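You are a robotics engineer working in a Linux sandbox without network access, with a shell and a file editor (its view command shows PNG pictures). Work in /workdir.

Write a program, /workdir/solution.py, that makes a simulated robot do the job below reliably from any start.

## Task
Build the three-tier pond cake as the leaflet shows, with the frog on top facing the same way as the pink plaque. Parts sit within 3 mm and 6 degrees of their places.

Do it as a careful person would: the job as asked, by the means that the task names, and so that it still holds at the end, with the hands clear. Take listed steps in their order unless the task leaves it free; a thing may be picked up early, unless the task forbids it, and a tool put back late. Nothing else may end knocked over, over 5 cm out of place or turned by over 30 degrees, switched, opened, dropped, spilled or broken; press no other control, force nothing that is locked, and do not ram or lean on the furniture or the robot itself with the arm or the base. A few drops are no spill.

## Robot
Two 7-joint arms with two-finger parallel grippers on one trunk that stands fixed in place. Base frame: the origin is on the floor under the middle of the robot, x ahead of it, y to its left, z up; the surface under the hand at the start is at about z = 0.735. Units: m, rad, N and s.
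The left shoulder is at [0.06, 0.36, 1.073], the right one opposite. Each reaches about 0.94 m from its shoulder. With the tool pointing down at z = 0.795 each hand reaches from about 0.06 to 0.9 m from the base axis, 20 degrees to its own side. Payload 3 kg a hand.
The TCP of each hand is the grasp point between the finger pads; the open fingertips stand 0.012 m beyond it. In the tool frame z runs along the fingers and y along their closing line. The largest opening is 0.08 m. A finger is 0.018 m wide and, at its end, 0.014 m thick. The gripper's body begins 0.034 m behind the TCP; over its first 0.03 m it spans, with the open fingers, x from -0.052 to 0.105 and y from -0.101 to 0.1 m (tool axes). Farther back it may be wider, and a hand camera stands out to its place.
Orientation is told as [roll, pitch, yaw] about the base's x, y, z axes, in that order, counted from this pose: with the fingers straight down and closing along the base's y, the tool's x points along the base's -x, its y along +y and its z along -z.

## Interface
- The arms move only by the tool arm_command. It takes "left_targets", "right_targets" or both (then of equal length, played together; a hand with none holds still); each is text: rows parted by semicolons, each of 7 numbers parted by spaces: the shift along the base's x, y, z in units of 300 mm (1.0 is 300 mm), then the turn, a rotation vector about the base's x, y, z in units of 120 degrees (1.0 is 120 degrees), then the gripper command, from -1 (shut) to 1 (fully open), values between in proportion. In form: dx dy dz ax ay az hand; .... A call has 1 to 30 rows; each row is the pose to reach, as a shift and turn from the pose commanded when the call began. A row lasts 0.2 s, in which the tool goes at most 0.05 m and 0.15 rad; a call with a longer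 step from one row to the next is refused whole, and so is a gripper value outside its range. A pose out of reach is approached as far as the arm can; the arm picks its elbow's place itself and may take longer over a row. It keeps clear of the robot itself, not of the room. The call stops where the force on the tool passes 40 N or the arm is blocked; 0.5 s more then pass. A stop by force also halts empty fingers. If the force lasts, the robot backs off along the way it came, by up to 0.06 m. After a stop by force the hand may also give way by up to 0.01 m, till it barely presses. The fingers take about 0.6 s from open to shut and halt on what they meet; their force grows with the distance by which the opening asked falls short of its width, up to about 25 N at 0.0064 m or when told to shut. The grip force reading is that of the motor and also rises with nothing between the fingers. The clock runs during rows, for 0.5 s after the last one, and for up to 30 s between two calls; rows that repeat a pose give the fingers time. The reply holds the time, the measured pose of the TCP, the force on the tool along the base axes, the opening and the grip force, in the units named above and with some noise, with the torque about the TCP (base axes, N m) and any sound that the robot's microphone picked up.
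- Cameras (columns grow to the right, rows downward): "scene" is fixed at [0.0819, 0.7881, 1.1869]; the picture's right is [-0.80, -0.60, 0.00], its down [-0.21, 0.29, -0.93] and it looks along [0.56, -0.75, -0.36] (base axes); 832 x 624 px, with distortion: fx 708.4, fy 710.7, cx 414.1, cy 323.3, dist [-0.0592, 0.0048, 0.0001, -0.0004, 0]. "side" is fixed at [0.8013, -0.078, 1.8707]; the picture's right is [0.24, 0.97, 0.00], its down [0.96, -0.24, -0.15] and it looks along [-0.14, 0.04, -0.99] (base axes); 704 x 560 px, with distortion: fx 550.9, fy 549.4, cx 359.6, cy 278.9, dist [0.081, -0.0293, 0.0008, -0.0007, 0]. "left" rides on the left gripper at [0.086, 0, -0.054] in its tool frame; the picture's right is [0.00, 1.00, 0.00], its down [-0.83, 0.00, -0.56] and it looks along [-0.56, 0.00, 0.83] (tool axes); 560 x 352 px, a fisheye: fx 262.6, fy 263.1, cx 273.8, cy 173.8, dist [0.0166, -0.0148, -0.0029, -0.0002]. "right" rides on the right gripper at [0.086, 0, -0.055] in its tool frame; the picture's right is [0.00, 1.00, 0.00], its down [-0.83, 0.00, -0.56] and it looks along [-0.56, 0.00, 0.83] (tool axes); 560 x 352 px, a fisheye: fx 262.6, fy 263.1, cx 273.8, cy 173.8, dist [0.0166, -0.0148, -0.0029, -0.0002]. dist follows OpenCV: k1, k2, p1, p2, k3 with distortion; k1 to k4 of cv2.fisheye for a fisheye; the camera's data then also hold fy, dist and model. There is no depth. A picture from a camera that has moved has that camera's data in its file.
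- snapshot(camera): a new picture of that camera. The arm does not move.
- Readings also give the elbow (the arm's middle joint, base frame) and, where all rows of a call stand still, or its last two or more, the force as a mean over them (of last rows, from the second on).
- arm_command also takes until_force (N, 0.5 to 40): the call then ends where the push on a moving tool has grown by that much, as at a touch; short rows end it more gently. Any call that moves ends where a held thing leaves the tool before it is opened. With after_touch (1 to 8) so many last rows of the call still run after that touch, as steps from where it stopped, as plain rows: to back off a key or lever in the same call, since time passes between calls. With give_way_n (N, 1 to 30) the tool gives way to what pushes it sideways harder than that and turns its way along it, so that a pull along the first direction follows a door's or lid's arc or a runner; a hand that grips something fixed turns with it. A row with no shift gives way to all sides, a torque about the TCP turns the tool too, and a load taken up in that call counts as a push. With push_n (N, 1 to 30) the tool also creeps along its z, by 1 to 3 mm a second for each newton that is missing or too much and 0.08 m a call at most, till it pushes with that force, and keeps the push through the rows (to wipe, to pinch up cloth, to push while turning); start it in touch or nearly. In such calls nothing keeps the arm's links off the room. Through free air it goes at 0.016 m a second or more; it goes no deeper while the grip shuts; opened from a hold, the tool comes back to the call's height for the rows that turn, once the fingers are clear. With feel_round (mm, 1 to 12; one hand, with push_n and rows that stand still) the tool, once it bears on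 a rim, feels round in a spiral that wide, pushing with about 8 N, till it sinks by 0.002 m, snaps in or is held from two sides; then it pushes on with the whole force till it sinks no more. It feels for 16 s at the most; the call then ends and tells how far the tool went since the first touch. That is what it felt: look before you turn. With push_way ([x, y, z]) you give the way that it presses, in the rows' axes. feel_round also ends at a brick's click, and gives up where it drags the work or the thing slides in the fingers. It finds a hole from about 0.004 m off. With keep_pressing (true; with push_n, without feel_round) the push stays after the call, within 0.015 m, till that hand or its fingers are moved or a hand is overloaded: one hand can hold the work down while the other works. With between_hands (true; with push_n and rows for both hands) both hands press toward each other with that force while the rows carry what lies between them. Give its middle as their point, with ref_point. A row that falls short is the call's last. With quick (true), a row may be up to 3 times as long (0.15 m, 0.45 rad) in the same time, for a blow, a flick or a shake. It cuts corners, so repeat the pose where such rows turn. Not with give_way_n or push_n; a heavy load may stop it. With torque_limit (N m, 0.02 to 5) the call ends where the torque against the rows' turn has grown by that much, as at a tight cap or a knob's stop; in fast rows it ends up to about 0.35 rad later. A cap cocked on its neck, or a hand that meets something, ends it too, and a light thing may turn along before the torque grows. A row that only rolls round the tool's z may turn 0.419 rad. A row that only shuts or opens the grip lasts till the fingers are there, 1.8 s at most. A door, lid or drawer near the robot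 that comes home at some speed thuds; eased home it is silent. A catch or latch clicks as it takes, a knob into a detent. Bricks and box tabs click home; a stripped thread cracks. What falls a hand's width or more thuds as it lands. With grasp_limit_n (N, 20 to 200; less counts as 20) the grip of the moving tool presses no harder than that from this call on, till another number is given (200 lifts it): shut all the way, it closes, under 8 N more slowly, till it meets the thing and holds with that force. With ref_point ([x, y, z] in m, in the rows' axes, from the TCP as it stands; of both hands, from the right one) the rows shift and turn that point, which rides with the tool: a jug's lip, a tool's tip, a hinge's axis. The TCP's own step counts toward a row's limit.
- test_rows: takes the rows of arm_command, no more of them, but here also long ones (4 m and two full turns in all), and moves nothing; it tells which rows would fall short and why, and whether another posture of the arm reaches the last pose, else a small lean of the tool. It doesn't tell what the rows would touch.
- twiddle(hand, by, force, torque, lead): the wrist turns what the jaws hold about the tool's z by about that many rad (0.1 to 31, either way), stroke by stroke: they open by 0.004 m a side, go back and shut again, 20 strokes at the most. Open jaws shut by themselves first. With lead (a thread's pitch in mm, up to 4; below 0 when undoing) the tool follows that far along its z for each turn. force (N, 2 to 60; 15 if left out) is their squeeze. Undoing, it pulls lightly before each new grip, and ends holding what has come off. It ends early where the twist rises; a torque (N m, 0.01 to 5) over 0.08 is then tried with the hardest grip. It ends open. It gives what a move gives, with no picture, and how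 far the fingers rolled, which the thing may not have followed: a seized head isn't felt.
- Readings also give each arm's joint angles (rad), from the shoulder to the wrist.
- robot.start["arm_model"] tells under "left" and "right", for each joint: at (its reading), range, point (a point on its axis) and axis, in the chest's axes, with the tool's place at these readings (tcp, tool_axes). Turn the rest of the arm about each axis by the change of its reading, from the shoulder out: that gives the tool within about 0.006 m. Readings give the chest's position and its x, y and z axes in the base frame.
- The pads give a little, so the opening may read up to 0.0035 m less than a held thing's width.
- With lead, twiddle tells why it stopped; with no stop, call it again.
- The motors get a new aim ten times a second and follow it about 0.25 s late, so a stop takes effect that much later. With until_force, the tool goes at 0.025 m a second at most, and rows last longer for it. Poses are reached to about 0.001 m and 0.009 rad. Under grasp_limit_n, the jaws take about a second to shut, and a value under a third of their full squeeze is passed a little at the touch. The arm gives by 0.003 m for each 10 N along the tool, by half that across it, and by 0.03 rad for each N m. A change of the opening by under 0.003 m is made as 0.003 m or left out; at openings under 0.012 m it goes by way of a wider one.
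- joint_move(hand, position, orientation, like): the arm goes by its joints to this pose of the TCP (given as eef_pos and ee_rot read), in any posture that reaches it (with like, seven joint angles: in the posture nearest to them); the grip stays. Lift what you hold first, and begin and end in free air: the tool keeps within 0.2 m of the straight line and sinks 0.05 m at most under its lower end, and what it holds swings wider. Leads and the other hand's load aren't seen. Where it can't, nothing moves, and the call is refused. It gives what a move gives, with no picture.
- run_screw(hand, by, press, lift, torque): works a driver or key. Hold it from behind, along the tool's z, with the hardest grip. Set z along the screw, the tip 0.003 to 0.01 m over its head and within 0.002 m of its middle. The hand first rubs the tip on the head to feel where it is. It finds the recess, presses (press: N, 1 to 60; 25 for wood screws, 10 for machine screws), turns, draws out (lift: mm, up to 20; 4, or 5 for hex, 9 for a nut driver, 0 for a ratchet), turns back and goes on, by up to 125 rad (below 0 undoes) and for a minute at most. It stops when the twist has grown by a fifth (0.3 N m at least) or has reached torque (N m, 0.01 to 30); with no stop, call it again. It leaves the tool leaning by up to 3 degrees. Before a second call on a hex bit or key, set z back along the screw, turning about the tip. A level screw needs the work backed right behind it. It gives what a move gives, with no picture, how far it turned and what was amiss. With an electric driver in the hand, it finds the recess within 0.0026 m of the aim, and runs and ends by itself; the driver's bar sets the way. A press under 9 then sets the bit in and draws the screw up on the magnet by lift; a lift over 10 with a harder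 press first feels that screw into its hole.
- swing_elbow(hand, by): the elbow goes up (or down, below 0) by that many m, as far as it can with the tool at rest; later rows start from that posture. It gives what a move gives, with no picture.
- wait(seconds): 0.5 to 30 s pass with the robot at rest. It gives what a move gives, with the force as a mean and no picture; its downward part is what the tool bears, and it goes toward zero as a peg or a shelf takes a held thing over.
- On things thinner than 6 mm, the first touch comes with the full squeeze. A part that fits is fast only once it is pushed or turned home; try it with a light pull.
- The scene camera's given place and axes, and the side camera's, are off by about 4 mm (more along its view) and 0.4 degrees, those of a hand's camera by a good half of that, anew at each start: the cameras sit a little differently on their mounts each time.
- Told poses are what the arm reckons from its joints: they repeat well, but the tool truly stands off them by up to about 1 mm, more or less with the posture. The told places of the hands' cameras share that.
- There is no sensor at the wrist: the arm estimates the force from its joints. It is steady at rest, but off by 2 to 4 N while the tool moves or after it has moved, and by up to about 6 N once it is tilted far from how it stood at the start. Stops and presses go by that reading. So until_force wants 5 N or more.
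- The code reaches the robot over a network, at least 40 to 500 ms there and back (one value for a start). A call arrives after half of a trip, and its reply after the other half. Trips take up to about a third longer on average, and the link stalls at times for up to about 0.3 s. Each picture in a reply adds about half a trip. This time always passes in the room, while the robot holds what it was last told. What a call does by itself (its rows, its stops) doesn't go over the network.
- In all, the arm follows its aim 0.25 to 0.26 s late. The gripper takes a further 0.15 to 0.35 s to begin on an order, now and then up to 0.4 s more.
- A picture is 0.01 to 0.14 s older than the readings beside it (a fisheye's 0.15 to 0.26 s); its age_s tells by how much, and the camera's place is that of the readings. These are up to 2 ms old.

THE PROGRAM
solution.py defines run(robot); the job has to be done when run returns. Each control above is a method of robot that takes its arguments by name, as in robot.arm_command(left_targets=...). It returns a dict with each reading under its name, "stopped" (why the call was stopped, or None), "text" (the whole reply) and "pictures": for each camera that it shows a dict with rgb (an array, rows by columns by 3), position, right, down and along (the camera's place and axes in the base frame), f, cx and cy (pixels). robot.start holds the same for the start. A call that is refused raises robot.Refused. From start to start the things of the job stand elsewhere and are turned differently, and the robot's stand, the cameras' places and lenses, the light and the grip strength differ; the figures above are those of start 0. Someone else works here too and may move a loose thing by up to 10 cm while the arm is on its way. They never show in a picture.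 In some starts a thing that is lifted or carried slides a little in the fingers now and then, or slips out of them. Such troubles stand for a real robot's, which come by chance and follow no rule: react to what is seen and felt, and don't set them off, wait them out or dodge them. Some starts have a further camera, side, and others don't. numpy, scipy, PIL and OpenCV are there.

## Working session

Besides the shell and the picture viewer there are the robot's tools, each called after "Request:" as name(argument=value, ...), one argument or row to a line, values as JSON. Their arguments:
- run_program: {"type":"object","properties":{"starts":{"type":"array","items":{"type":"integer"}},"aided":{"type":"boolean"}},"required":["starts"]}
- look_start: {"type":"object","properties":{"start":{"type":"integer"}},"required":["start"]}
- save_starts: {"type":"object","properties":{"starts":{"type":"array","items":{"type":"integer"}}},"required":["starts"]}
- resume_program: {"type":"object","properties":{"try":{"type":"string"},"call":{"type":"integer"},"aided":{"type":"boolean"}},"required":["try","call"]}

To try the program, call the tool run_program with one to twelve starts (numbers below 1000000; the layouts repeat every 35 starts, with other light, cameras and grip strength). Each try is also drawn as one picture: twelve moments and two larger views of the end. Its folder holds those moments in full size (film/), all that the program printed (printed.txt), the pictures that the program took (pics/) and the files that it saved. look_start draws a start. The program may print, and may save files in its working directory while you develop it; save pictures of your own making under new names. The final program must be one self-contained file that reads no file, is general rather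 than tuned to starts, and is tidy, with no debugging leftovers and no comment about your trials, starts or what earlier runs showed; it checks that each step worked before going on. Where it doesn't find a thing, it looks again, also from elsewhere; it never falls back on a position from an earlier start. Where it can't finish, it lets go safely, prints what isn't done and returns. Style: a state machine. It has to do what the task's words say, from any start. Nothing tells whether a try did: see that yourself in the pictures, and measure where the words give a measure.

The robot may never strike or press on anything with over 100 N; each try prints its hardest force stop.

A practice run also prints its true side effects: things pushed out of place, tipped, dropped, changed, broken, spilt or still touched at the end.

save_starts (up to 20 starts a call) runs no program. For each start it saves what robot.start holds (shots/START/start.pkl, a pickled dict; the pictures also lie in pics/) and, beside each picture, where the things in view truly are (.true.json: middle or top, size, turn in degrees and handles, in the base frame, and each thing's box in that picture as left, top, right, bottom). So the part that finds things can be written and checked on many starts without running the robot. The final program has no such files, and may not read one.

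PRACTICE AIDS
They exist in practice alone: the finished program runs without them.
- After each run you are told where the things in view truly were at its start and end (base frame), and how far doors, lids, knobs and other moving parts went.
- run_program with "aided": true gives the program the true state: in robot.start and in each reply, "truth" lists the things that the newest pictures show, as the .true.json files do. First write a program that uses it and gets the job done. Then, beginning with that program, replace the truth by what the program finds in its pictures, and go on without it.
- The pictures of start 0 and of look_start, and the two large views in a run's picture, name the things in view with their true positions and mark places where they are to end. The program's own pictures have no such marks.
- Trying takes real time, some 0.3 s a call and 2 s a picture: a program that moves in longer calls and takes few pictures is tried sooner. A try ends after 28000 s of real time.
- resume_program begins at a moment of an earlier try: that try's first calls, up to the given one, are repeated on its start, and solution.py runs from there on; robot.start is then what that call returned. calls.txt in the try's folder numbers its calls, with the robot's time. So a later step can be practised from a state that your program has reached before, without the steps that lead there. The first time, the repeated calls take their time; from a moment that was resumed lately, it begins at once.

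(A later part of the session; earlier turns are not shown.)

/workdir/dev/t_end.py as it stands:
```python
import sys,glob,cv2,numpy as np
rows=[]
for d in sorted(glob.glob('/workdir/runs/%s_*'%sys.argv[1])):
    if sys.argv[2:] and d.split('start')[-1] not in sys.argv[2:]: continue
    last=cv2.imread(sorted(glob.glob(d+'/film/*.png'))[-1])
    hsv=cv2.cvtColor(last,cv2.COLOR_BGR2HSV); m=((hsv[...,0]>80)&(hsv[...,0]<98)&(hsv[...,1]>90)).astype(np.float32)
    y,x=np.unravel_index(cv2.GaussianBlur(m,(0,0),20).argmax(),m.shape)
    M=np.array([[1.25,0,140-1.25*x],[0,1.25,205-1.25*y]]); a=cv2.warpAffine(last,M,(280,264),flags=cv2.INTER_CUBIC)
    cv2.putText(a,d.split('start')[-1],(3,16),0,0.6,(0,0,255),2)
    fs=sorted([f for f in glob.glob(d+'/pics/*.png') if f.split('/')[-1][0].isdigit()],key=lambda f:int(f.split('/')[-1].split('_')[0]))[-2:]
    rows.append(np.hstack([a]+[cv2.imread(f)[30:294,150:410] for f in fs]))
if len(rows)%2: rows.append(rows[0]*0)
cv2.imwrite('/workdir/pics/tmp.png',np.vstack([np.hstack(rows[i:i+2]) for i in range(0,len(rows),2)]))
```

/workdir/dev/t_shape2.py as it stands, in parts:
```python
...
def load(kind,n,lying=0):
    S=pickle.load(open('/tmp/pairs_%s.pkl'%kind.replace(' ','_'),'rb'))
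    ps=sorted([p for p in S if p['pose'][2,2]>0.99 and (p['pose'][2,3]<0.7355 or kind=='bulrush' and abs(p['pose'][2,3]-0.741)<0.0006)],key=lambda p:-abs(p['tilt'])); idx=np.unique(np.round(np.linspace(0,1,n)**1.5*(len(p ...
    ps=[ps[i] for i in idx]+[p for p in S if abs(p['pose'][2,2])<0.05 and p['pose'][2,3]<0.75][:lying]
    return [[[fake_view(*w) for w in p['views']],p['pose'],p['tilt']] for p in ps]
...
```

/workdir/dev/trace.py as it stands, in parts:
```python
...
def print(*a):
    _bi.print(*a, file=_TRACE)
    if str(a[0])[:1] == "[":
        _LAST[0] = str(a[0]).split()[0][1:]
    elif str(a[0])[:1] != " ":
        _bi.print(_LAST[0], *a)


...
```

Request:
run_program(
  starts=[111125,563011,35984,962022,450573,499819,700170,877762,204817,318244],
)

```text
start 111125: the program ran to its end; ended at 1009 s after 526 calls; force stops 0; side effects: none; picture: runs/033_start111125/film.png
truly, at the start (base frame, m): large show cake middle [0.685, 0.02, 0.771], turned -90.0 degrees; cake pillar middle [0.826, 0.407, 0.765], turned 55.0 degrees; cake pillar middle [0.91, 0.291, 0.765], turned 166.0 degrees; cake pillar middle [0.497, 0.27, 0.765], turned 54.0 degrees; cake pillar middle [0.541, 0.418, 0.765], turned 71.0 degrees; middle cake tier middle [0.726, 0.274, 0.787], turned -89.0 degrees; small cake tier middle [0.875, 0.168, 0.76], turned 46.0 degrees; lily pad middle [0.66, 0.436, 0.742], turned -27.0 degrees; sugar frog middle [0.54, -0.346, 0.754], turned -70.0 degrees; white sugar lily middle [0.822, -0.387, 0.753], turned -168.0 degrees; pink sugar lily middle [0.505, 0.1, 0.755], turned -91.0 degrees; yellow sugar lily middle [0.478, -0.034, 0.755], turned 38.0 degrees; white sugar lily middle [0.675, -0.135, 0.753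], turned 15.0 degrees; yellow sugar lily middle [0.528, -0.259, 0.755], turned 44.0 degrees; white sugar lily middle [0.501, 0.183, 0.753], turned 33.0 degrees; pink sugar lily middle [0.511, -0.097, 0.755], turned -45.0 degrees
truly, at the end (base frame, m): large show cake middle [0.685, 0.02, 0.771], turned -90.0 degrees; cake pillar middle [0.715, -0.01, 0.821], turned 10.0 degrees; cake pillar middle [0.654, 0.051, 0.821], turned -45.0 degrees; cake pillar middle [0.715, 0.051, 0.821], turned 10.0 degrees; cake pillar middle [0.654, -0.01, 0.821], turned 56.0 degrees; middle cake tier middle [0.684, 0.02, 0.894], turned -90.0 degrees; small cake tier middle [0.684, 0.021, 0.957], turned 1.0 degrees; lily pad middle [0.684, 0.02, 0.975], turned -147.0 degrees; sugar frog middle [0.684, 0.02, 0.99], turned -90.0 degrees; white sugar lily middle [0.727, 0.021, 0.9], turned -152.0 degrees; pink sugar lily middle [0.596, 0.02, 0.811], turned -78.0 degrees; yellow sugar lily middle [0.628, -0.049, 0.811], turned -78.0 degrees; white sugar lily middle [0.684, -0.022, 0.9], turned 28.0 degrees; yellow sugar lily middle [0.628, 0.088, 0.811], turned 132.0 degrees; white sugar lily middle [0.684, 0.063, 0.9], turned 58.0 degrees; pink sugar lily middle [0.701, -0.068, 0.811], turned -168.0 degrees
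The pond cake is built.

start 563011: the program ran to its end; ended at 884 s after 514 calls; force stops 0; side effects: none; picture: runs/033_start563011/film.png
truly, at the start (base frame, m): large show cake middle [0.584, 0.014, 0.771], turned -88.0 degrees; cake pillar middle [0.635, 0.421, 0.765], turned 2.0 degrees; cake pillar middle [0.779, 0.419, 0.765], turned 174.0 degrees; cake pillar middle [0.741, 0.185, 0.765], turned -157.0 degrees; cake pillar middle [0.784, 0.15, 0.765], turned 30.0 degrees; middle cake tier middle [0.593, 0.269, 0.787], turned 90.0 degrees; small cake tier middle [0.381, 0.3, 0.76], turned 83.0 degrees; lily pad middle [0.568, 0.441, 0.742], turned -136.0 degrees; sugar frog middle [0.422, -0.188, 0.754], turned -105.0 degrees; white sugar lily middle [0.673, -0.434, 0.753], turned 135.0 degrees; pink sugar lily middle [0.404, -0.054, 0.755], turned -54.0 degrees; yellow sugar lily middle [0.391, -0.121, 0.755], turned -124.0 degrees; white sugar lily middle [0.462, -0.316, 0.753], turned 158.0 degrees; yellow sugar lily middle [0.397, 0.083, 0.755], turned 3.0 degrees; white sugar lily middle [0.627, -0.433, 0.753], turned 116.0 degrees; pink sugar lily middle [0.438, -0.258, 0.755], turned -35.0 degrees
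truly, at the end (base frame, m): large show cake middle [0.584, 0.014, 0.771], turned -88.0 degrees; cake pillar middle [0.555, -0.017, 0.821], turned -86.0 degrees; cake pillar middle [0.553, 0.044, 0.821], turned 101.0 degrees; cake pillar middle [0.615, -0.015, 0.821], turned -170.0 degrees; cake pillar middle [0.613, 0.046, 0.821], turned 2.0 degrees; middle cake tier middle [0.584, 0.015, 0.894], turned 93.0 degrees; small cake tier middle [0.584, 0.015, 0.957], turned 55.0 degrees; lily pad middle [0.584, 0.015, 0.975], turned 166.0 degrees; sugar frog middle [0.584, 0.015, 0.99], turned -88.0 degrees; white sugar lily middle [0.627, 0.017, 0.9], turned 105.0 degrees; pink sugar lily middle [0.596, 0.102, 0.811], turned 14.0 degrees; yellow sugar lily middle [0.53, -0.056, 0.811], turned -121.0 degrees; white sugar lily middle [0.541, 0.013, 0.9], turned 164.0 degrees; yellow sugar lily middle [0.524, 0.081, 0.811], turned 89.0 degrees; white sugar lily middle [0.582, 0.058, 0.9], turned 164.0 degrees; pink sugar lily middle [0.603, -0.072, 0.811], turned -165.0 degrees
The lily pad is not where it should be.
The pond cake is built.

start 35984: the program ran to its end; ended at 902 s after 527 calls; force stops 0; side effects: none; picture: runs/033_start35984/film.png
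truly, at the start (base frame, m): large show cake middle [0.581, -0.002, 0.771], turned -91.0 degrees; cake pillar middle [0.7, 0.41, 0.765], turned 102.0 degrees; cake pillar middle [0.782, 0.428, 0.765], turned 94.0 degrees; cake pillar middle [0.401, 0.163, 0.765], turned -7.0 degrees; cake pillar middle [0.825, 0.047, 0.765], turned 25.0 degrees; middle cake tier middle [0.732, 0.262, 0.787], turned 33.0 degrees; small cake tier middle [0.583, 0.288, 0.76], turned -9.0 degrees; lily pad middle [0.596, 0.43, 0.742], turned 28.0 degrees; sugar frog middle [0.413, -0.188, 0.754], turned 153.0 degrees; white sugar lily middle [0.467, -0.402, 0.753], turned -20.0 degrees; pink sugar lily middle [0.482, -0.451, 0.755], turned -12.0 degrees; yellow sugar lily middle [0.414, -0.36, 0.755], turned 31.0 degrees; white sugar lily middle [0.415, -0.266, 0.753], turned 9.0 degrees; yellow sugar lily middle [0.417, -0.108, 0.755], turned 174.0 degrees; white sugar lily middle [0.407, 0.08, 0.753], turned -150.0 degrees; pink sugar lily middle [0.583, -0.4, 0.755], turned -134.0 degrees
truly, at the end (base frame, m): large show cake middle [0.581, -0.002, 0.771], turned -91.0 degrees; cake pillar middle [0.551, 0.028, 0.821], turned 57.0 degrees; cake pillar middle [0.612, -0.033, 0.821], turned 3.0 degrees; cake pillar middle [0.612, 0.028, 0.821], turned -8.0 degrees; cake pillar middle [0.551, -0.032, 0.821], turned -155.0 degrees; middle cake tier middle [0.581, -0.003, 0.894], turned 0.0 degrees; small cake tier middle [0.582, -0.002, 0.957], turned -40.0 degrees; lily pad middle [0.581, -0.002, 0.975], turned -77.0 degrees; sugar frog middle [0.581, -0.002, 0.99], turned -92.0 degrees; white sugar lily middle [0.582, 0.04, 0.9], turned 57.0 degrees; pink sugar lily middle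 [0.596, -0.09, 0.811], turned -154.0 degrees; yellow sugar lily middle [0.525, 0.067, 0.811], turned 131.0 degrees; white sugar lily middle [0.624, -0.003, 0.9], turned -14.0 degrees; yellow sugar lily middle [0.523, -0.069, 0.811], turned 70.0 degrees; white sugar lily middle [0.581, -0.046, 0.9], turned 162.0 degrees; pink sugar lily middle [0.598, 0.086, 0.811], turned -124.0 degrees
The pond cake is built.

start 962022: the program ran to its end; ended at 1211 s after 569 calls; force stops 0; side effects: none; picture: runs/033_start962022/film.png
truly, at the start (base frame, m): large show cake middle [0.585, -0.03, 0.771], turned -90.0 degrees; cake pillar middle [0.743, 0.197, 0.765], turned -9.0 degrees; cake pillar middle [0.408, 0.176, 0.765], turned -128.0 degrees; cake pillar middle [0.427, 0.106, 0.765], turned -149.0 degrees; cake pillar middle [0.762, 0.05, 0.765], turned 148.0 degrees; middle cake tier middle [0.593, 0.233, 0.787], turned -2.0 degrees; small cake tier middle [0.839, 0.185, 0.76], turned 140.0 degrees; lily pad middle [0.637, 0.383, 0.742], turned 8.0 degrees; sugar frog middle [0.419, -0.166, 0.754], turned -5.0 degrees; white sugar lily middle [0.419, -0.082, 0.753], turned 178.0 degrees; pink sugar lily middle [0.448, -0.421, 0.755], turned 133.0 degrees; yellow sugar lily middle [0.413, -0.244, 0.755], turned -101.0 degrees; white sugar lily middle [0.647, -0.516, 0.753], turned 157.0 degrees; yellow sugar lily middle [0.416, -0.491, 0.755], turned -63.0 degrees; white sugar lily middle [0.413, -0.039, 0.753], turned -70.0 degrees; pink sugar lily middle [0.585, -0.347, 0.761], turned -90.0 degrees
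truly, at the end (base frame, m): large show cake middle [0.585, -0.03, 0.771], turned -90.0 degrees; cake pillar middle [0.555, -0.06, 0.821], turned -39.0 degrees; cake pillar middle [0.615, -0.061, 0.821], turned -158.0 degrees; cake pillar middle [0.554, 0.001, 0.821], turned -164.0 degrees; cake pillar middle [0.615, 0.001, 0.821], turned 132.0 degrees; middle cake tier middle [0.584, -0.03, 0.894], turned 0.0 degrees; small cake tier middle [0.584, -0.03, 0.957], turned 111.0 degrees; lily pad middle [0.583, -0.03, 0.975], turned 8.0 degrees; sugar frog middle [0.583, -0.03, 0.99], turned -90.0 degrees; white sugar lily middle [0.627, -0.029, 0.9], turned 147.0 degrees; pink sugar lily middle [0.601, -0.117, 0.811], turned -122.0 degrees; yellow sugar lily middle [0.528, -0.098, 0.811], turned -93.0 degrees; white sugar lily middle [0.541, -0.03, 0.9], turned -153.0 degrees; yellow sugar lily middle [0.528, 0.039, 0.811], turned -78.0 degrees; white sugar lily middle [0.584, 0.013, 0.9], turned -3.0 degrees; pink sugar lily middle [0.6, 0.058, 0.811], turned -3.0 degrees
The pond cake is built.

start 450573: the program ran to its end; ended at 864 s after 526 calls; force stops 0; side effects: none; picture: runs/033_start450573/film.png
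truly, at the start (base frame, m): large show cake middle [0.528, -0.02, 0.771], turned -89.0 degrees; cake pillar middle [0.714, 0.148, 0.765], turned 86.0 degrees; cake pillar middle [0.348, 0.255, 0.745], turned -99.0 degrees; cake pillar middle [0.655, 0.387, 0.765], turned 171.0 degrees; cake pillar middle [0.367, 0.359, 0.765], turned 139.0 degrees; middle cake tier middle [0.56, 0.243, 0.787], turned -71.0 degrees; small cake tier middle [0.789, 0.321, 0.76], turned -130.0 degrees; lily pad middle [0.532, 0.386, 0.742], turned 31.0 degrees; sugar frog middle [0.355, -0.015, 0.754], turned -10.0 degrees; white sugar lily middle [0.595, -0.48, 0.753], turned -19.0 degrees; pink sugar lily middle [0.424, -0.492, 0.755], turned 108.0 degrees; yellow sugar lily middle [0.359, -0.203, 0.755], turned 67.0 degrees; white sugar lily middle [0.404, -0.293, 0.753], turned 36.0 degrees; yellow sugar lily middle [0.336, -0.068, 0.755], turned -179.0 degrees; white sugar lily middle [0.653, -0.403, 0.753], turned -79.0 degrees; pink sugar lily middle [0.353, -0.265, 0.755], turned -117.0 degrees
truly, at the end (base frame, m): large show cake middle [0.58, 0.028, 0.771], turned -88.0 degrees; cake pillar middle [0.609, 0.059, 0.821], turned 59.0 degrees; cake pillar middle [0.611, -0.002, 0.821], turned 122.0 degrees; cake pillar middle [0.551, -0.004, 0.821], turned 68.0 degrees; cake pillar middle [0.548, 0.057, 0.821], turned 141.0 degrees; middle cake tier middle [0.58, 0.028, 0.894], turned -88.0 degrees; small cake tier middle [0.579, 0.027, 0.957], turned 172.0 degrees; lily pad middle [0.579, 0.027, 0.975], turned 33.0 degrees; sugar frog middle [0.579, 0.027, 0.99], turned -88.0 degrees; white sugar lily middle [0.623, 0.029, 0.9], turned -61.0 degrees; pink sugar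 lily middle [0.491, 0.025, 0.811], turned -146.0 degrees; yellow sugar lily middle [0.521, 0.094, 0.811], turned 135.0 degrees; white sugar lily middle [0.578, 0.071, 0.9], turned 103.0 degrees; yellow sugar lily middle [0.526, -0.042, 0.811], turned 164.0 degrees; white sugar lily middle [0.581, -0.016, 0.9], turned 14.0 degrees; pink sugar lily middle [0.598, -0.059, 0.811], turned -120.0 degrees
Setback: the large cake is not where it should be
The pond cake is built.

start 499819: the program ran to its end; ended at 970 s after 536 calls; force stops 0; side effects: none; picture: runs/033_start499819/film.png
truly, at the start (base frame, m): large show cake middle [0.425, -0.083, 0.771], turned -178.0 degrees; cake pillar middle [0.308, 0.197, 0.765], turned -165.0 degrees; cake pillar middle [0.307, 0.136, 0.765], turned -170.0 degrees; cake pillar middle [0.674, 0.031, 0.765], turned -179.0 degrees; cake pillar middle [0.625, -0.104, 0.765], turned -49.0 degrees; middle cake tier middle [0.585, 0.159, 0.787], turned -75.0 degrees; small cake tier middle [0.603, 0.343, 0.76], turned -46.0 degrees; lily pad middle [0.506, 0.298, 0.742], turned 49.0 degrees; sugar frog middle [0.361, -0.355, 0.754], turned 0.0 degrees; white sugar lily middle [0.618, -0.003, 0.753], turned -151.0 degrees; pink sugar lily middle [0.317, -0.258, 0.755], turned 24.0 degrees; yellow sugar lily middle [0.49, -0.59, 0.755], turned -137.0 degrees; white sugar lily middle [0.441, -0.561, 0.753], turned -60.0 degrees; yellow sugar lily middle [0.3, -0.357, 0.755], turned 48.0 degrees; white sugar lily middle [0.29, -0.411, 0.753], turned 122.0 degrees; pink sugar lily middle [0.34, -0.497, 0.755], turned 132.0 degrees
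truly, at the end (base frame, m): large show cake middle [0.425, -0.083, 0.771], turned -178.0 degrees; cake pillar middle [0.395, -0.115, 0.821], turned 167.0 degrees; cake pillar middle [0.456, -0.113, 0.821], turned 162.0 degrees; cake pillar middle [0.454, -0.052, 0.821], turned 167.0 degrees; cake pillar middle [0.393, -0.054, 0.821], turned -32.0 degrees; middle cake tier middle [0.425, -0.083, 0.894], turned -88.0 degrees; small cake tier middle [0.425, -0.083, 0.957], turned -179.0 degrees; lily pad middle [0.425, -0.082, 0.975], turned 5.0 degrees; sugar frog middle [0.425, -0.082, 0.99], turned -179.0 degrees; white sugar lily middle [0.382, -0.084, 0.9], turned 73.0 degrees; pink sugar lily middle [0.338, -0.102, 0.811], turned -121.0 degrees; yellow sugar lily middle [0.355, -0.029, 0.811], turned -74.0 degrees; white sugar lily middle [0.424, -0.041, 0.9], turned -64.0 degrees; yellow sugar lily middle [0.491, -0.023, 0.811], turned 59.0 degrees; white sugar lily middle [0.468, -0.082, 0.9], turned 134.0 degrees; pink sugar lily middle [0.422, 0.006, 0.811], turned -175.0 degrees
The white lily is not where it should be.
Setback: the right arm did not get there: stopped in row 3 (right hand): the held thing left the tool; the commanded pose is now the measured one
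The yellow lily is not where it should be.
The pond cake is built.

start 700170: the program ran to its end; ended at 923 s after 561 calls; force stops 0; side effects: none; picture: runs/033_start700170/film.png
truly, at the start (base frame, m): large show cake middle [0.685, 0.02, 0.771], turned -90.0 degrees; cake pillar middle [0.677, 0.32, 0.765], turned -53.0 degrees; cake pillar middle [0.517, 0.213, 0.765], turned -138.0 degrees; cake pillar middle [0.915, 0.43, 0.765], turned -132.0 degrees; cake pillar middle [0.88, 0.017, 0.765], turned -28.0 degrees; middle cake tier middle [0.879, 0.268, 0.787], turned -15.0 degrees; small cake tier middle [0.635, 0.429, 0.76], turned -136.0 degrees; lily pad middle [0.706, 0.239, 0.742], turned -108.0 degrees; sugar frog middle [0.486, -0.215, 0.754], turned 175.0 degrees; white sugar lily middle [0.504, -0.067, 0.753], turned 18.0 degrees; pink sugar lily middle [0.541, -0.375, 0.755], turned 46.0 degrees; yellow sugar lily middle [0.509, -0.13, 0.755], turned -21.0 degrees; white sugar lily middle [0.561, -0.237, 0.753], turned -110.0 degrees; yellow sugar lily middle [0.616, -0.408, 0.755], turned -41.0 degrees; white sugar lily middle [0.636, -0.136, 0.746], turned 100.0 degrees; pink sugar lily middle [0.781, -0.432, 0.755], turned -100.0 degrees
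truly, at the end (base frame, m): large show cake middle [0.685, 0.02, 0.771], turned -90.0 degrees; cake pillar middle [0.715, -0.011, 0.821], turned -84.0 degrees; cake pillar middle [0.655, -0.011, 0.821], turned -153.0 degrees; cake pillar middle [0.655, 0.051, 0.821], turned 35.0 degrees; cake pillar middle [0.716, 0.05, 0.821], turned -142.0 degrees; middle cake tier middle [0.685, 0.02, 0.894], turned 180.0 degrees; small cake tier middle [0.685, 0.021, 0.957], turned 119.0 degrees; lily pad middle [0.686, 0.02, 0.975], turned -78.0 degrees; sugar frog middle [0.685, 0.02, 0.99], turned -90.0 degrees; white sugar lily middle [0.729, 0.02, 0.9], turned 27.0 degrees; pink sugar lily middle [0.596, 0.02, 0.811], turned -168.0 degrees; yellow sugar lily middle [0.628, -0.048, 0.811], turned -137.0 degrees; white sugar lily middle [0.643, 0.021, 0.9], turned 88.0 degrees; yellow sugar lily middle [0.628, 0.088, 0.811], turned -17.0 degrees; white sugar lily middle [0.685, -0.022, 0.9], turned -107.0 degrees; pink sugar lily middle [0.7, 0.108, 0.811], turned -78.0 degrees
The pond cake is built.

start 877762: the program ran to its end; ended at 873 s after 519 calls; force stops 0; side effects: none; picture: runs/033_start877762/film.png
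truly, at the start (base frame, m): large show cake middle [0.635, 0.02, 0.771], turned -90.0 degrees; cake pillar middle [0.473, 0.252, 0.765], turned 139.0 degrees; cake pillar middle [0.695, 0.299, 0.765], turned -6.0 degrees; cake pillar middle [0.575, 0.482, 0.765], turned 23.0 degrees; cake pillar middle [0.452, 0.176, 0.765], turned 21.0 degrees; middle cake tier middle [0.837, 0.335, 0.787], turned 115.0 degrees; small cake tier middle [0.683, 0.413, 0.76], turned 111.0 degrees; lily pad middle [0.457, 0.356, 0.742], turned 132.0 degrees; sugar frog middle [0.441, -0.056, 0.754], turned -89.0 degrees; white sugar lily middle [0.712, -0.427, 0.753], turned -72.0 degrees; pink sugar lily middle [0.465, -0.16, 0.755], turned -150.0 degrees; yellow sugar lily middle [0.523, -0.236, 0.755], turned -128.0 degrees; white sugar lily middle [0.469, -0.273, 0.753], turned -146.0 degrees; yellow sugar lily middle [0.457, 0.112, 0.755], turned -23.0 degrees; white sugar lily middle [0.752, -0.16, 0.753], turned -124.0 degrees; pink sugar lily middle [0.579, -0.452, 0.755], turned -62.0 degrees
truly, at the end (base frame, m): large show cake middle [0.635, 0.02, 0.771], turned -90.0 degrees; cake pillar middle [0.666, -0.011, 0.821], turned 109.0 degrees; cake pillar middle [0.605, 0.05, 0.821], turned -52.0 degrees; cake pillar middle [0.605, -0.011, 0.821], turned 69.0 degrees; cake pillar middle [0.666, 0.05, 0.821], turned 6.0 degrees; middle cake tier middle [0.635, 0.02, 0.894], turned 90.0 degrees; small cake tier middle [0.635, 0.02, 0.957], turned 82.0 degrees; lily pad middle [0.635, 0.02, 0.975], turned 72.0 degrees; sugar frog middle [0.635, 0.019, 0.99], turned -90.0 degrees; white sugar lily middle [0.635, 0.063, 0.9], turned -3.0 degrees; pink sugar lily middle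 [0.65, 0.108, 0.811], turned -48.0 degrees; yellow sugar lily middle [0.578, 0.088, 0.811], turned -33.0 degrees; white sugar lily middle [0.635, -0.023, 0.9], turned -78.0 degrees; yellow sugar lily middle [0.578, -0.048, 0.811], turned -3.0 degrees; white sugar lily middle [0.678, 0.02, 0.9], turned -108.0 degrees; pink sugar lily middle [0.651, -0.067, 0.811], turned 163.0 degrees
The pond cake is built.

start 204817: the program ran to its end; ended at 1047 s after 549 calls; force stops 0; side effects: none; picture: runs/033_start204817/film.png
truly, at the start (base frame, m): large show cake middle [0.635, 0.02, 0.771], turned -90.0 degrees; cake pillar middle [0.473, 0.252, 0.765], turned 139.0 degrees; cake pillar middle [0.695, 0.299, 0.765], turned -6.0 degrees; cake pillar middle [0.575, 0.482, 0.765], turned 23.0 degrees; cake pillar middle [0.452, 0.176, 0.765], turned 21.0 degrees; middle cake tier middle [0.837, 0.335, 0.787], turned 115.0 degrees; small cake tier middle [0.683, 0.413, 0.76], turned 111.0 degrees; lily pad middle [0.457, 0.356, 0.742], turned 132.0 degrees; sugar frog middle [0.44, -0.056, 0.754], turned -89.0 degrees; white sugar lily middle [0.712, -0.427, 0.753], turned -72.0 degrees; pink sugar lily middle [0.465, -0.16, 0.755], turned -150.0 degrees; yellow sugar lily middle [0.523, -0.236, 0.755], turned -128.0 degrees; white sugar lily middle [0.469, -0.273, 0.753], turned -146.0 degrees; yellow sugar lily middle [0.457, 0.112, 0.755], turned -23.0 degrees; white sugar lily middle [0.752, -0.16, 0.753], turned -124.0 degrees; pink sugar lily middle [0.579, -0.452, 0.755], turned -62.0 degrees
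truly, at the end (base frame, m): large show cake middle [0.635, 0.02, 0.771], turned -90.0 degrees; cake pillar middle [0.666, -0.01, 0.821], turned 110.0 degrees; cake pillar middle [0.605, 0.051, 0.821], turned -51.0 degrees; cake pillar middle [0.605, -0.01, 0.821], turned 69.0 degrees; cake pillar middle [0.666, 0.05, 0.821], turned 7.0 degrees; middle cake tier middle [0.635, 0.02, 0.894], turned 90.0 degrees; small cake tier middle [0.635, 0.02, 0.957], turned 81.0 degrees; lily pad middle [0.634, 0.021, 0.975], turned 132.0 degrees; sugar frog middle [0.635, 0.021, 0.99], turned -90.0 degrees; white sugar lily middle [0.635, 0.064, 0.9], turned -3.0 degrees; pink sugar lily middle [0.65, -0.068, 0.811], turned 162.0 degrees; yellow sugar lily middle [0.578, 0.088, 0.811], turned -33.0 degrees; white sugar lily middle [0.635, -0.023, 0.9], turned -63.0 degrees; yellow sugar lily middle [0.578, -0.048, 0.811], turned -3.0 degrees; white sugar lily middle [0.592, 0.021, 0.9], turned -108.0 degrees; pink sugar lily middle [0.65, 0.108, 0.811], turned -75.0 degrees
The pink lily is not where it should be.
The pond cake is built.

start 318244: the program ran to its end; ended at 1001 s after 520 calls; force stops 0; side effects: none; picture: runs/033_start318244/film.png
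truly, at the start (base frame, m): large show cake middle [0.485, 0.02, 0.771], turned -90.0 degrees; cake pillar middle [0.463, 0.473, 0.765], turned -41.0 degrees; cake pillar middle [0.684, 0.338, 0.765], turned -145.0 degrees; cake pillar middle [0.561, 0.375, 0.765], turned 131.0 degrees; cake pillar middle [0.493, 0.392, 0.765], turned 2.0 degrees; middle cake tier middle [0.558, 0.252, 0.787], turned 91.0 degrees; small cake tier middle [0.644, 0.41, 0.76], turned 21.0 degrees; lily pad middle [0.309, 0.203, 0.742], turned 147.0 degrees; sugar frog middle [0.326, -0.194, 0.754], turned 97.0 degrees; white sugar lily middle [0.387, -0.246, 0.753], turned -35.0 degrees; pink sugar lily middle [0.325, -0.136, 0.755], turned -5.0 degrees; yellow sugar lily middle [0.323, -0.046, 0.755], turned 141.0 degrees; white sugar lily middle [0.645, -0.232, 0.753], turned -157.0 degrees; yellow sugar lily middle [0.322, 0.088, 0.755], turned -40.0 degrees; white sugar lily middle [0.311, -0.391, 0.753], turned -164.0 degrees; pink sugar lily middle [0.327, -0.319, 0.755], turned -79.0 degrees
truly, at the end (base frame, m): large show cake middle [0.485, 0.02, 0.771], turned -90.0 degrees; cake pillar middle [0.515, -0.01, 0.821], turned -11.0 degrees; cake pillar middle [0.516, 0.05, 0.821], turned 169.0 degrees; cake pillar middle [0.454, -0.011, 0.821], turned 56.0 degrees; cake pillar middle [0.454, 0.05, 0.821], turned -58.0 degrees; middle cake tier middle [0.485, 0.02, 0.894], turned 90.0 degrees; small cake tier middle [0.484, 0.02, 0.957], turned -24.0 degrees; lily pad middle [0.484, 0.019, 0.975], turned 131.0 degrees; sugar frog middle [0.484, 0.019, 0.99], turned -90.0 degrees; white sugar lily middle [0.528, 0.02, 0.9], turned -33.0 degrees; pink sugar lily middle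 [0.501, -0.068, 0.811], turned -32.0 degrees; yellow sugar lily middle [0.428, 0.089, 0.811], turned -168.0 degrees; white sugar lily middle [0.441, 0.02, 0.9], turned -153.0 degrees; yellow sugar lily middle [0.428, -0.049, 0.811], turned -93.0 degrees; white sugar lily middle [0.485, -0.023, 0.9], turned 116.0 degrees; pink sugar lily middle [0.396, 0.02, 0.811], turned 58.0 degrees
The pond cake is built.
```

```bash
cd /workdir; export OPENBLAS_NUM_THREADS=1; python dev/t_end.py 033; cp pics/tmp.png pics/end033.png; python - <<'EOF'
import cv2,glob,numpy as np
d='/workdir/runs/033_start450573/'
print(sorted(f.split('/')[-1] for f in glob.glob(d+'film/*'))); print(open(d+'calls.txt').read()[:0])
EOF
sed -n 1,3p runs/033_start450573/calls.txt; grep -vE ' s (arm_command|joint_move|snapshot|wait)$' runs/033_start450573/calls.txt | head
```

```text
['00_0s.png', '01_37s.png', '02_64s.png', '03_112s.png', '04_152s.png', '05_218s.png', '06_271s.png', '07_377s.png', '08_471s.png', '09_648s.png', '10_760s.png', '11_864s.png']

1 2.1 s joint_move
2 3.3 s wait
3 3.4 s snapshot
```

View /workdir/pics/end033.png

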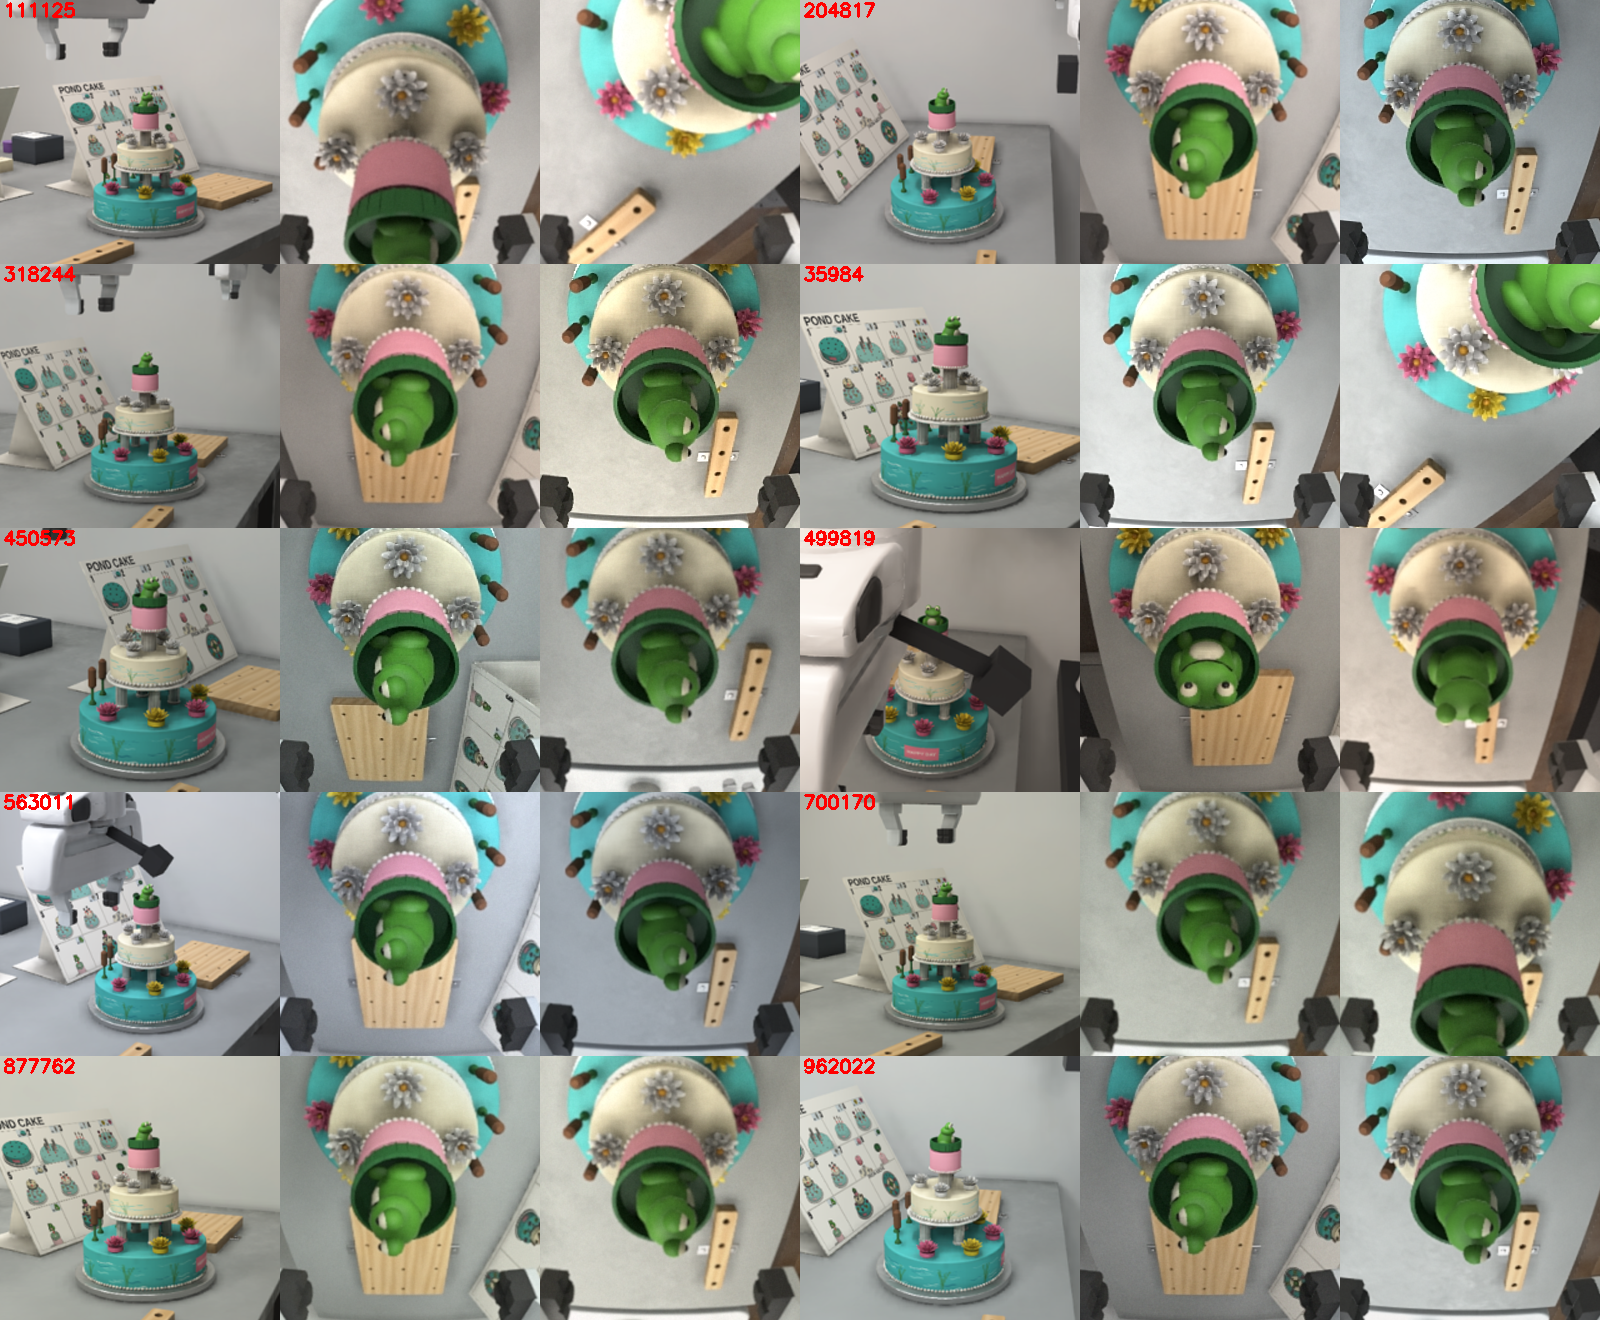

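```bash
cd /workdir; export OPENBLAS_NUM_THREADS=1; python - <<'EOF'
import cv2,glob,numpy as np
d='/workdir/runs/033_start450573/'
fs=sorted(glob.glob(d+'film/*.png'))[2:8]
ims=[]
for f in fs:
    im=cv2.resize(cv2.imread(f),None,fx=0.55,fy=0.55,interpolation=cv2.INTER_AREA); cv2.putText(im,f.split('/')[-1],(3,16),0,0.6,(0,0,255),2); ims.append(im)
cv2.imwrite('/workdir/pics/tmp2.png',np.vstack([np.hstack(ims[:3]),np.hstack(ims[3:])]))
EOF
ls runs/033_start450573/pics | grep png | tr '\n' ' ' | cut -c1-700
```

```text
000_left.png 000_right.png 000_scene.png 000_side.png 003_left.png 007_right.png 012_left.png 016_left.png 020_left.png 025_right.png 029_right.png 033_right.png 037_right.png 041_right.png 044_right.png 048_right.png 051_right.png 055_right.png 060_left.png 063_left.png 068_left.png 075_right.png 079_right.png 084_right.png 089_right.png 094_right.png 100_right.png 105_right.png 119_right.png 122_right.png 125_right.png 131_right.png 137_right.png 140_right.png 144_right.png 148_right.png 154_right.png 160_left.png 162_left.png 168_left.png 172_left.png 177_left.png 182_left.png 184_left.png 190_left.png 194_left.png 199_left.png 203_left.png 206_left.png 212_left.png 215_left.png 221_left.
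```

View /workdir/pics/tmp2.png

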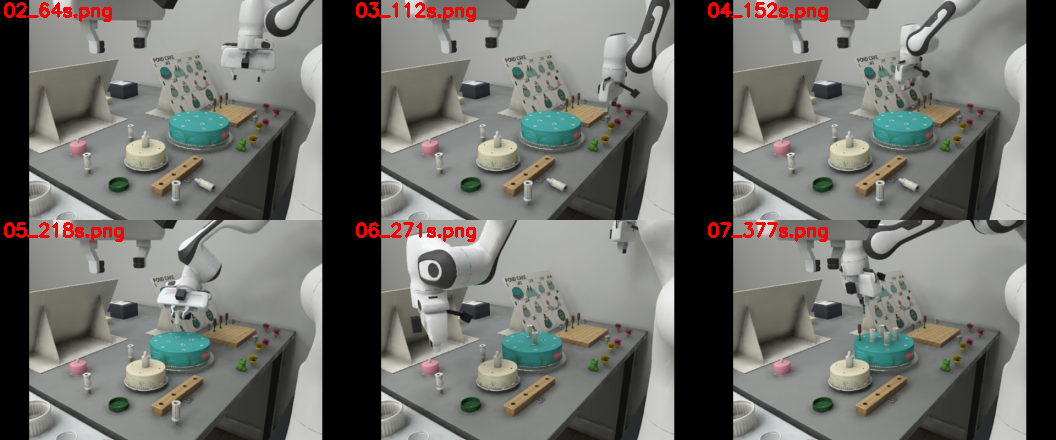

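```bash
cd /workdir; export OPENBLAS_NUM_THREADS=1; python - <<'EOF'
import cv2,glob,json,numpy as np
d='/workdir/runs/033_start450573/'
snaps=[float(l.split()[1]) for l in open(d+'calls.txt') if 'snapshot' in l]
fs=[f for f in sorted(glob.glob(d+'pics/*.png')) if '/000_' not in f]
ims=[]
for f,t in zip(fs,snaps):
    if 165<t<240:
        im=cv2.resize(cv2.imread(f),None,fx=0.6,fy=0.6,interpolation=cv2.INTER_AREA); p=np.round(json.load(open(f[:-3]+'json'))['position'],2)
        cv2.putText(im,f'{f.split("/")[-1][:-4]} {t:.0f}s {p}',(3,14),0,0.45,(0,0,255),1); ims.append(im)
ims=ims[:12]; ims+=[ims[0]*0]*(-len(ims)%4)
cv2.imwrite('/workdir/pics/tmp2.png',np.vstack([np.hstack(ims[i:i+4]) for i in range(0,len(ims),4)]))
EOF
```

```text
(no output)
```

View /workdir/pics/tmp2.png

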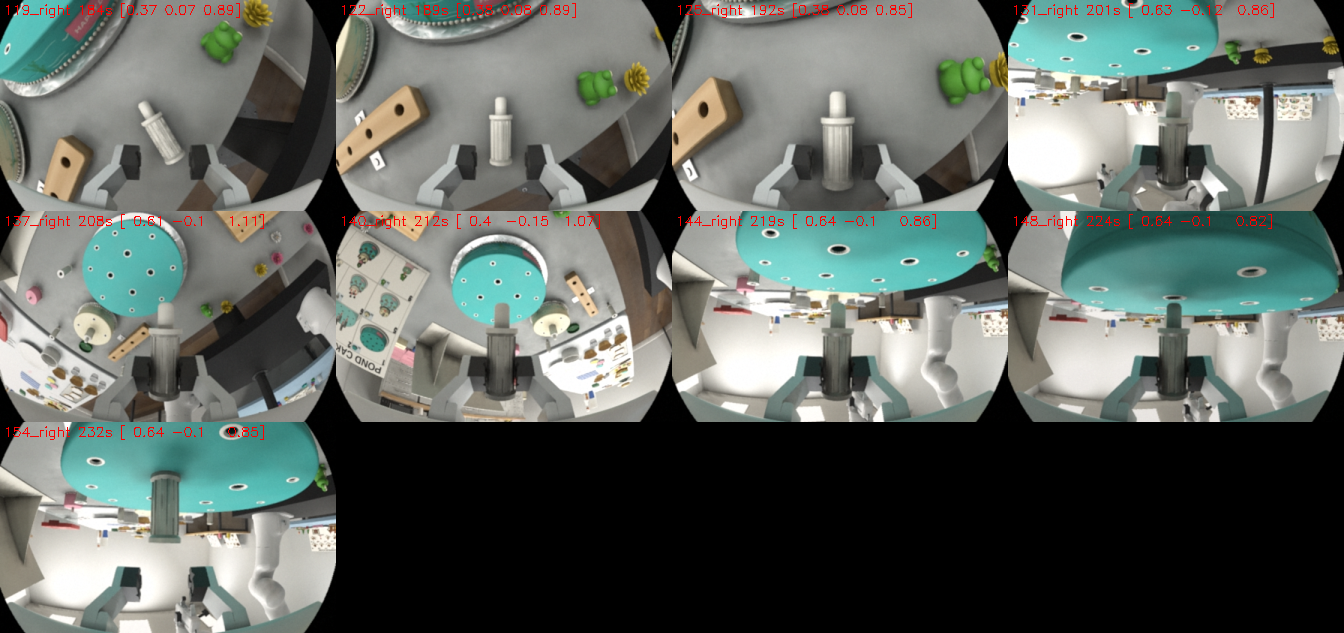

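```bash
cd /workdir; export OPENBLAS_NUM_THREADS=1; python - <<'EOF'
import cv2,glob,json,numpy as np
def load(s):
    d=f'/workdir/runs/033_start{s}/'
    snaps=[float(l.split()[1]) for l in open(d+'calls.txt') if 'snapshot' in l]
    fs=[f for f in sorted(glob.glob(d+'pics/*.png'),key=lambda f:int(f.split('/')[-1].split('_')[0])) if '/000_' not in f]
    return [(f,t,json.load(open(f[:-3]+'json'))) for f,t in zip(fs,snaps)]
for s in (563011,204817,499819):
    L=load(s); out=[]
    for i,(f,t,j) in enumerate(L):
        z=j['position'][2]; al=j['along'][2]
        if i>26 and 0.935<z<0.99 and al<-0.6 and t<L[-1][1]-250: out.append((i,round(t),np.round(j['position'],2).tolist()))
    print(s,out[:8])
EOF
```

```text
563011 [(27, 196, [0.5, 0.03, 0.95]), (30, 216, [0.48, 0.1, 0.96]), (35, 248, [0.54, 0.02, 0.96]), (40, 278, [0.55, 0.11, 0.96]), (45, 318, [0.59, 0.01, 0.98]), (47, 330, [0.59, 0.01, 0.95]), (52, 363, [0.63, -0.06, 0.95]), (57, 395, [0.59, -0.07, 0.95])]
204817 [(33, 277, [0.56, 0.02, 0.94]), (34, 286, [0.56, 0.02, 0.96]), (37, 308, [0.61, 0.04, 0.98]), (39, 321, [0.61, 0.04, 0.95]), (42, 342, [0.55, 0.12, 0.96]), (48, 386, [0.78, 0.04, 0.95]), (49, 395, [0.78, 0.04, 0.97]), (54, 432, [0.68, -0.05, 0.95])]
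499819 [(27, 205, [0.34, -0.16, 0.95]), (30, 226, [0.4, -0.15, 0.98]), (32, 240, [0.4, -0.16, 0.95]), (35, 260, [0.34, -0.1, 0.98]), (37, 274, [0.34, -0.1, 0.95]), (40, 298, [0.39, 0.01, 0.96]), (46, 338, [0.45, -0.23, 0.94]), (47, 346, [0.45, -0.23, 0.97])]
```

```bash
cd /workdir; export OPENBLAS_NUM_THREADS=1; python - <<'EOF'
import cv2,glob,json,numpy as np
def load(s):
    d=f'/workdir/runs/033_start{s}/'
    snaps=[float(l.split()[1]) for l in open(d+'calls.txt') if 'snapshot' in l]
    fs=[f for f in sorted(glob.glob(d+'pics/*.png'),key=lambda f:int(f.split('/')[-1].split('_')[0])) if '/000_' not in f]
    return [(f,t,json.load(open(f[:-3]+'json'))) for f,t in zip(fs,snaps)]
def row(s,pt,n=9):
    out=[]
    for f,t,j in load(s):
        p=np.array(pt)-np.array(j['position']); c=np.array([p@np.array(j[k]) for k in('right','down','along')])
        th=np.arctan2(np.hypot(c[0],c[1]),c[2]); u=np.array([j['cx'],j['cy']])+j['f']*th*c[:2]/np.hypot(c[0],c[1])
        if not(30<u[0]<530 and 20<u[1]<290) or np.linalg.norm(p)>0.33: continue
        k=np.linalg.norm(p)/0.33; a=cv2.warpAffine(cv2.imread(f),np.array([[k,0,85-k*u[0]],[0,k,85-k*u[1]]]),(170,170),flags=cv2.INTER_AREA)
        cv2.drawMarker(a,(85,85),(0,255,255),0,8); cv2.putText(a,f'{s} {t:.0f}s',(3,12),0,0.4,(0,0,255),1); out.append(a)
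    idx=np.unique(np.linspace(0,len(out)-1,n).astype(int)); out=[out[i] for i in idx]; out+=[out[0]*0]*(n-len(out))
    return np.hstack(out)
cv2.imwrite('/workdir/pics/tmp2.png',np.vstack([row(563011,(0.568,0.441,0.742)),row(204817,(0.465,-0.16,0.755)),row(204817,(0.579,-0.452,0.755)),row(499819,(0.618,-0.003,0.753)),row(499819,(0.3,-0.385,0.753)),row(499819,(0.465,-0.575,0.753))]))
EOF
```

```text
(no output)
```

View /workdir/pics/tmp2.png

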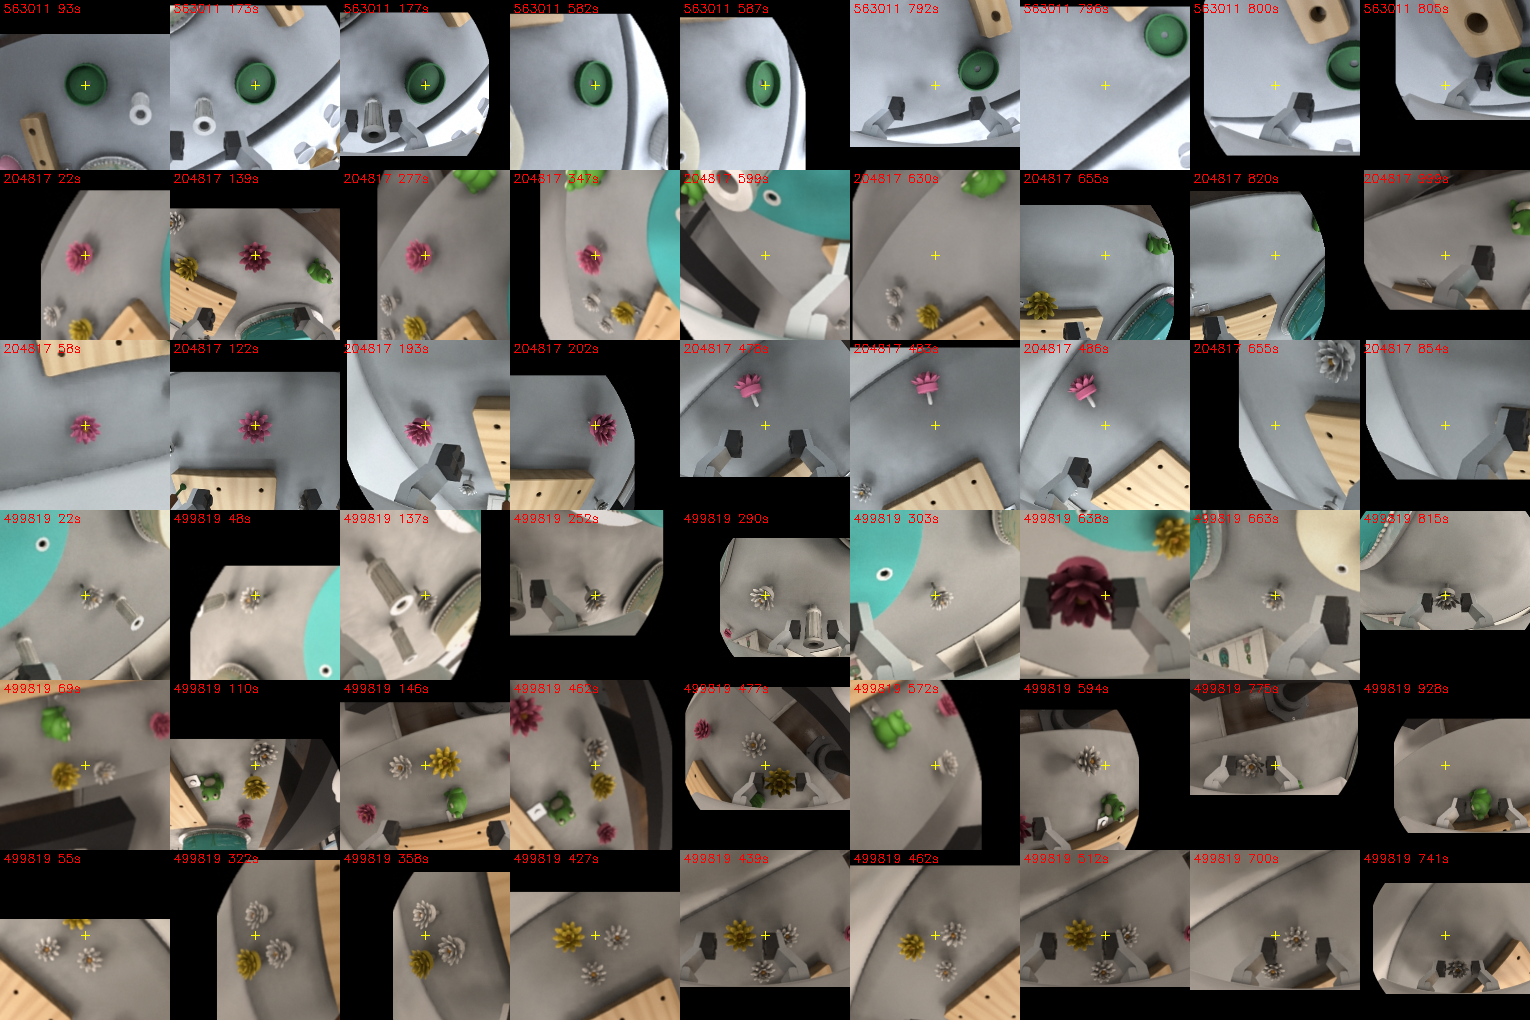

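```bash
cd /workdir; cmp solution.py dev/final_033.txt && echo same; python -c "
print([n%35 for n in [420011,385013,630016,245020,805021,595023,175025,910028,665031,315034]])"
```

```text
same
[11, 13, 16, 20, 21, 23, 25, 28, 31, 34]
```

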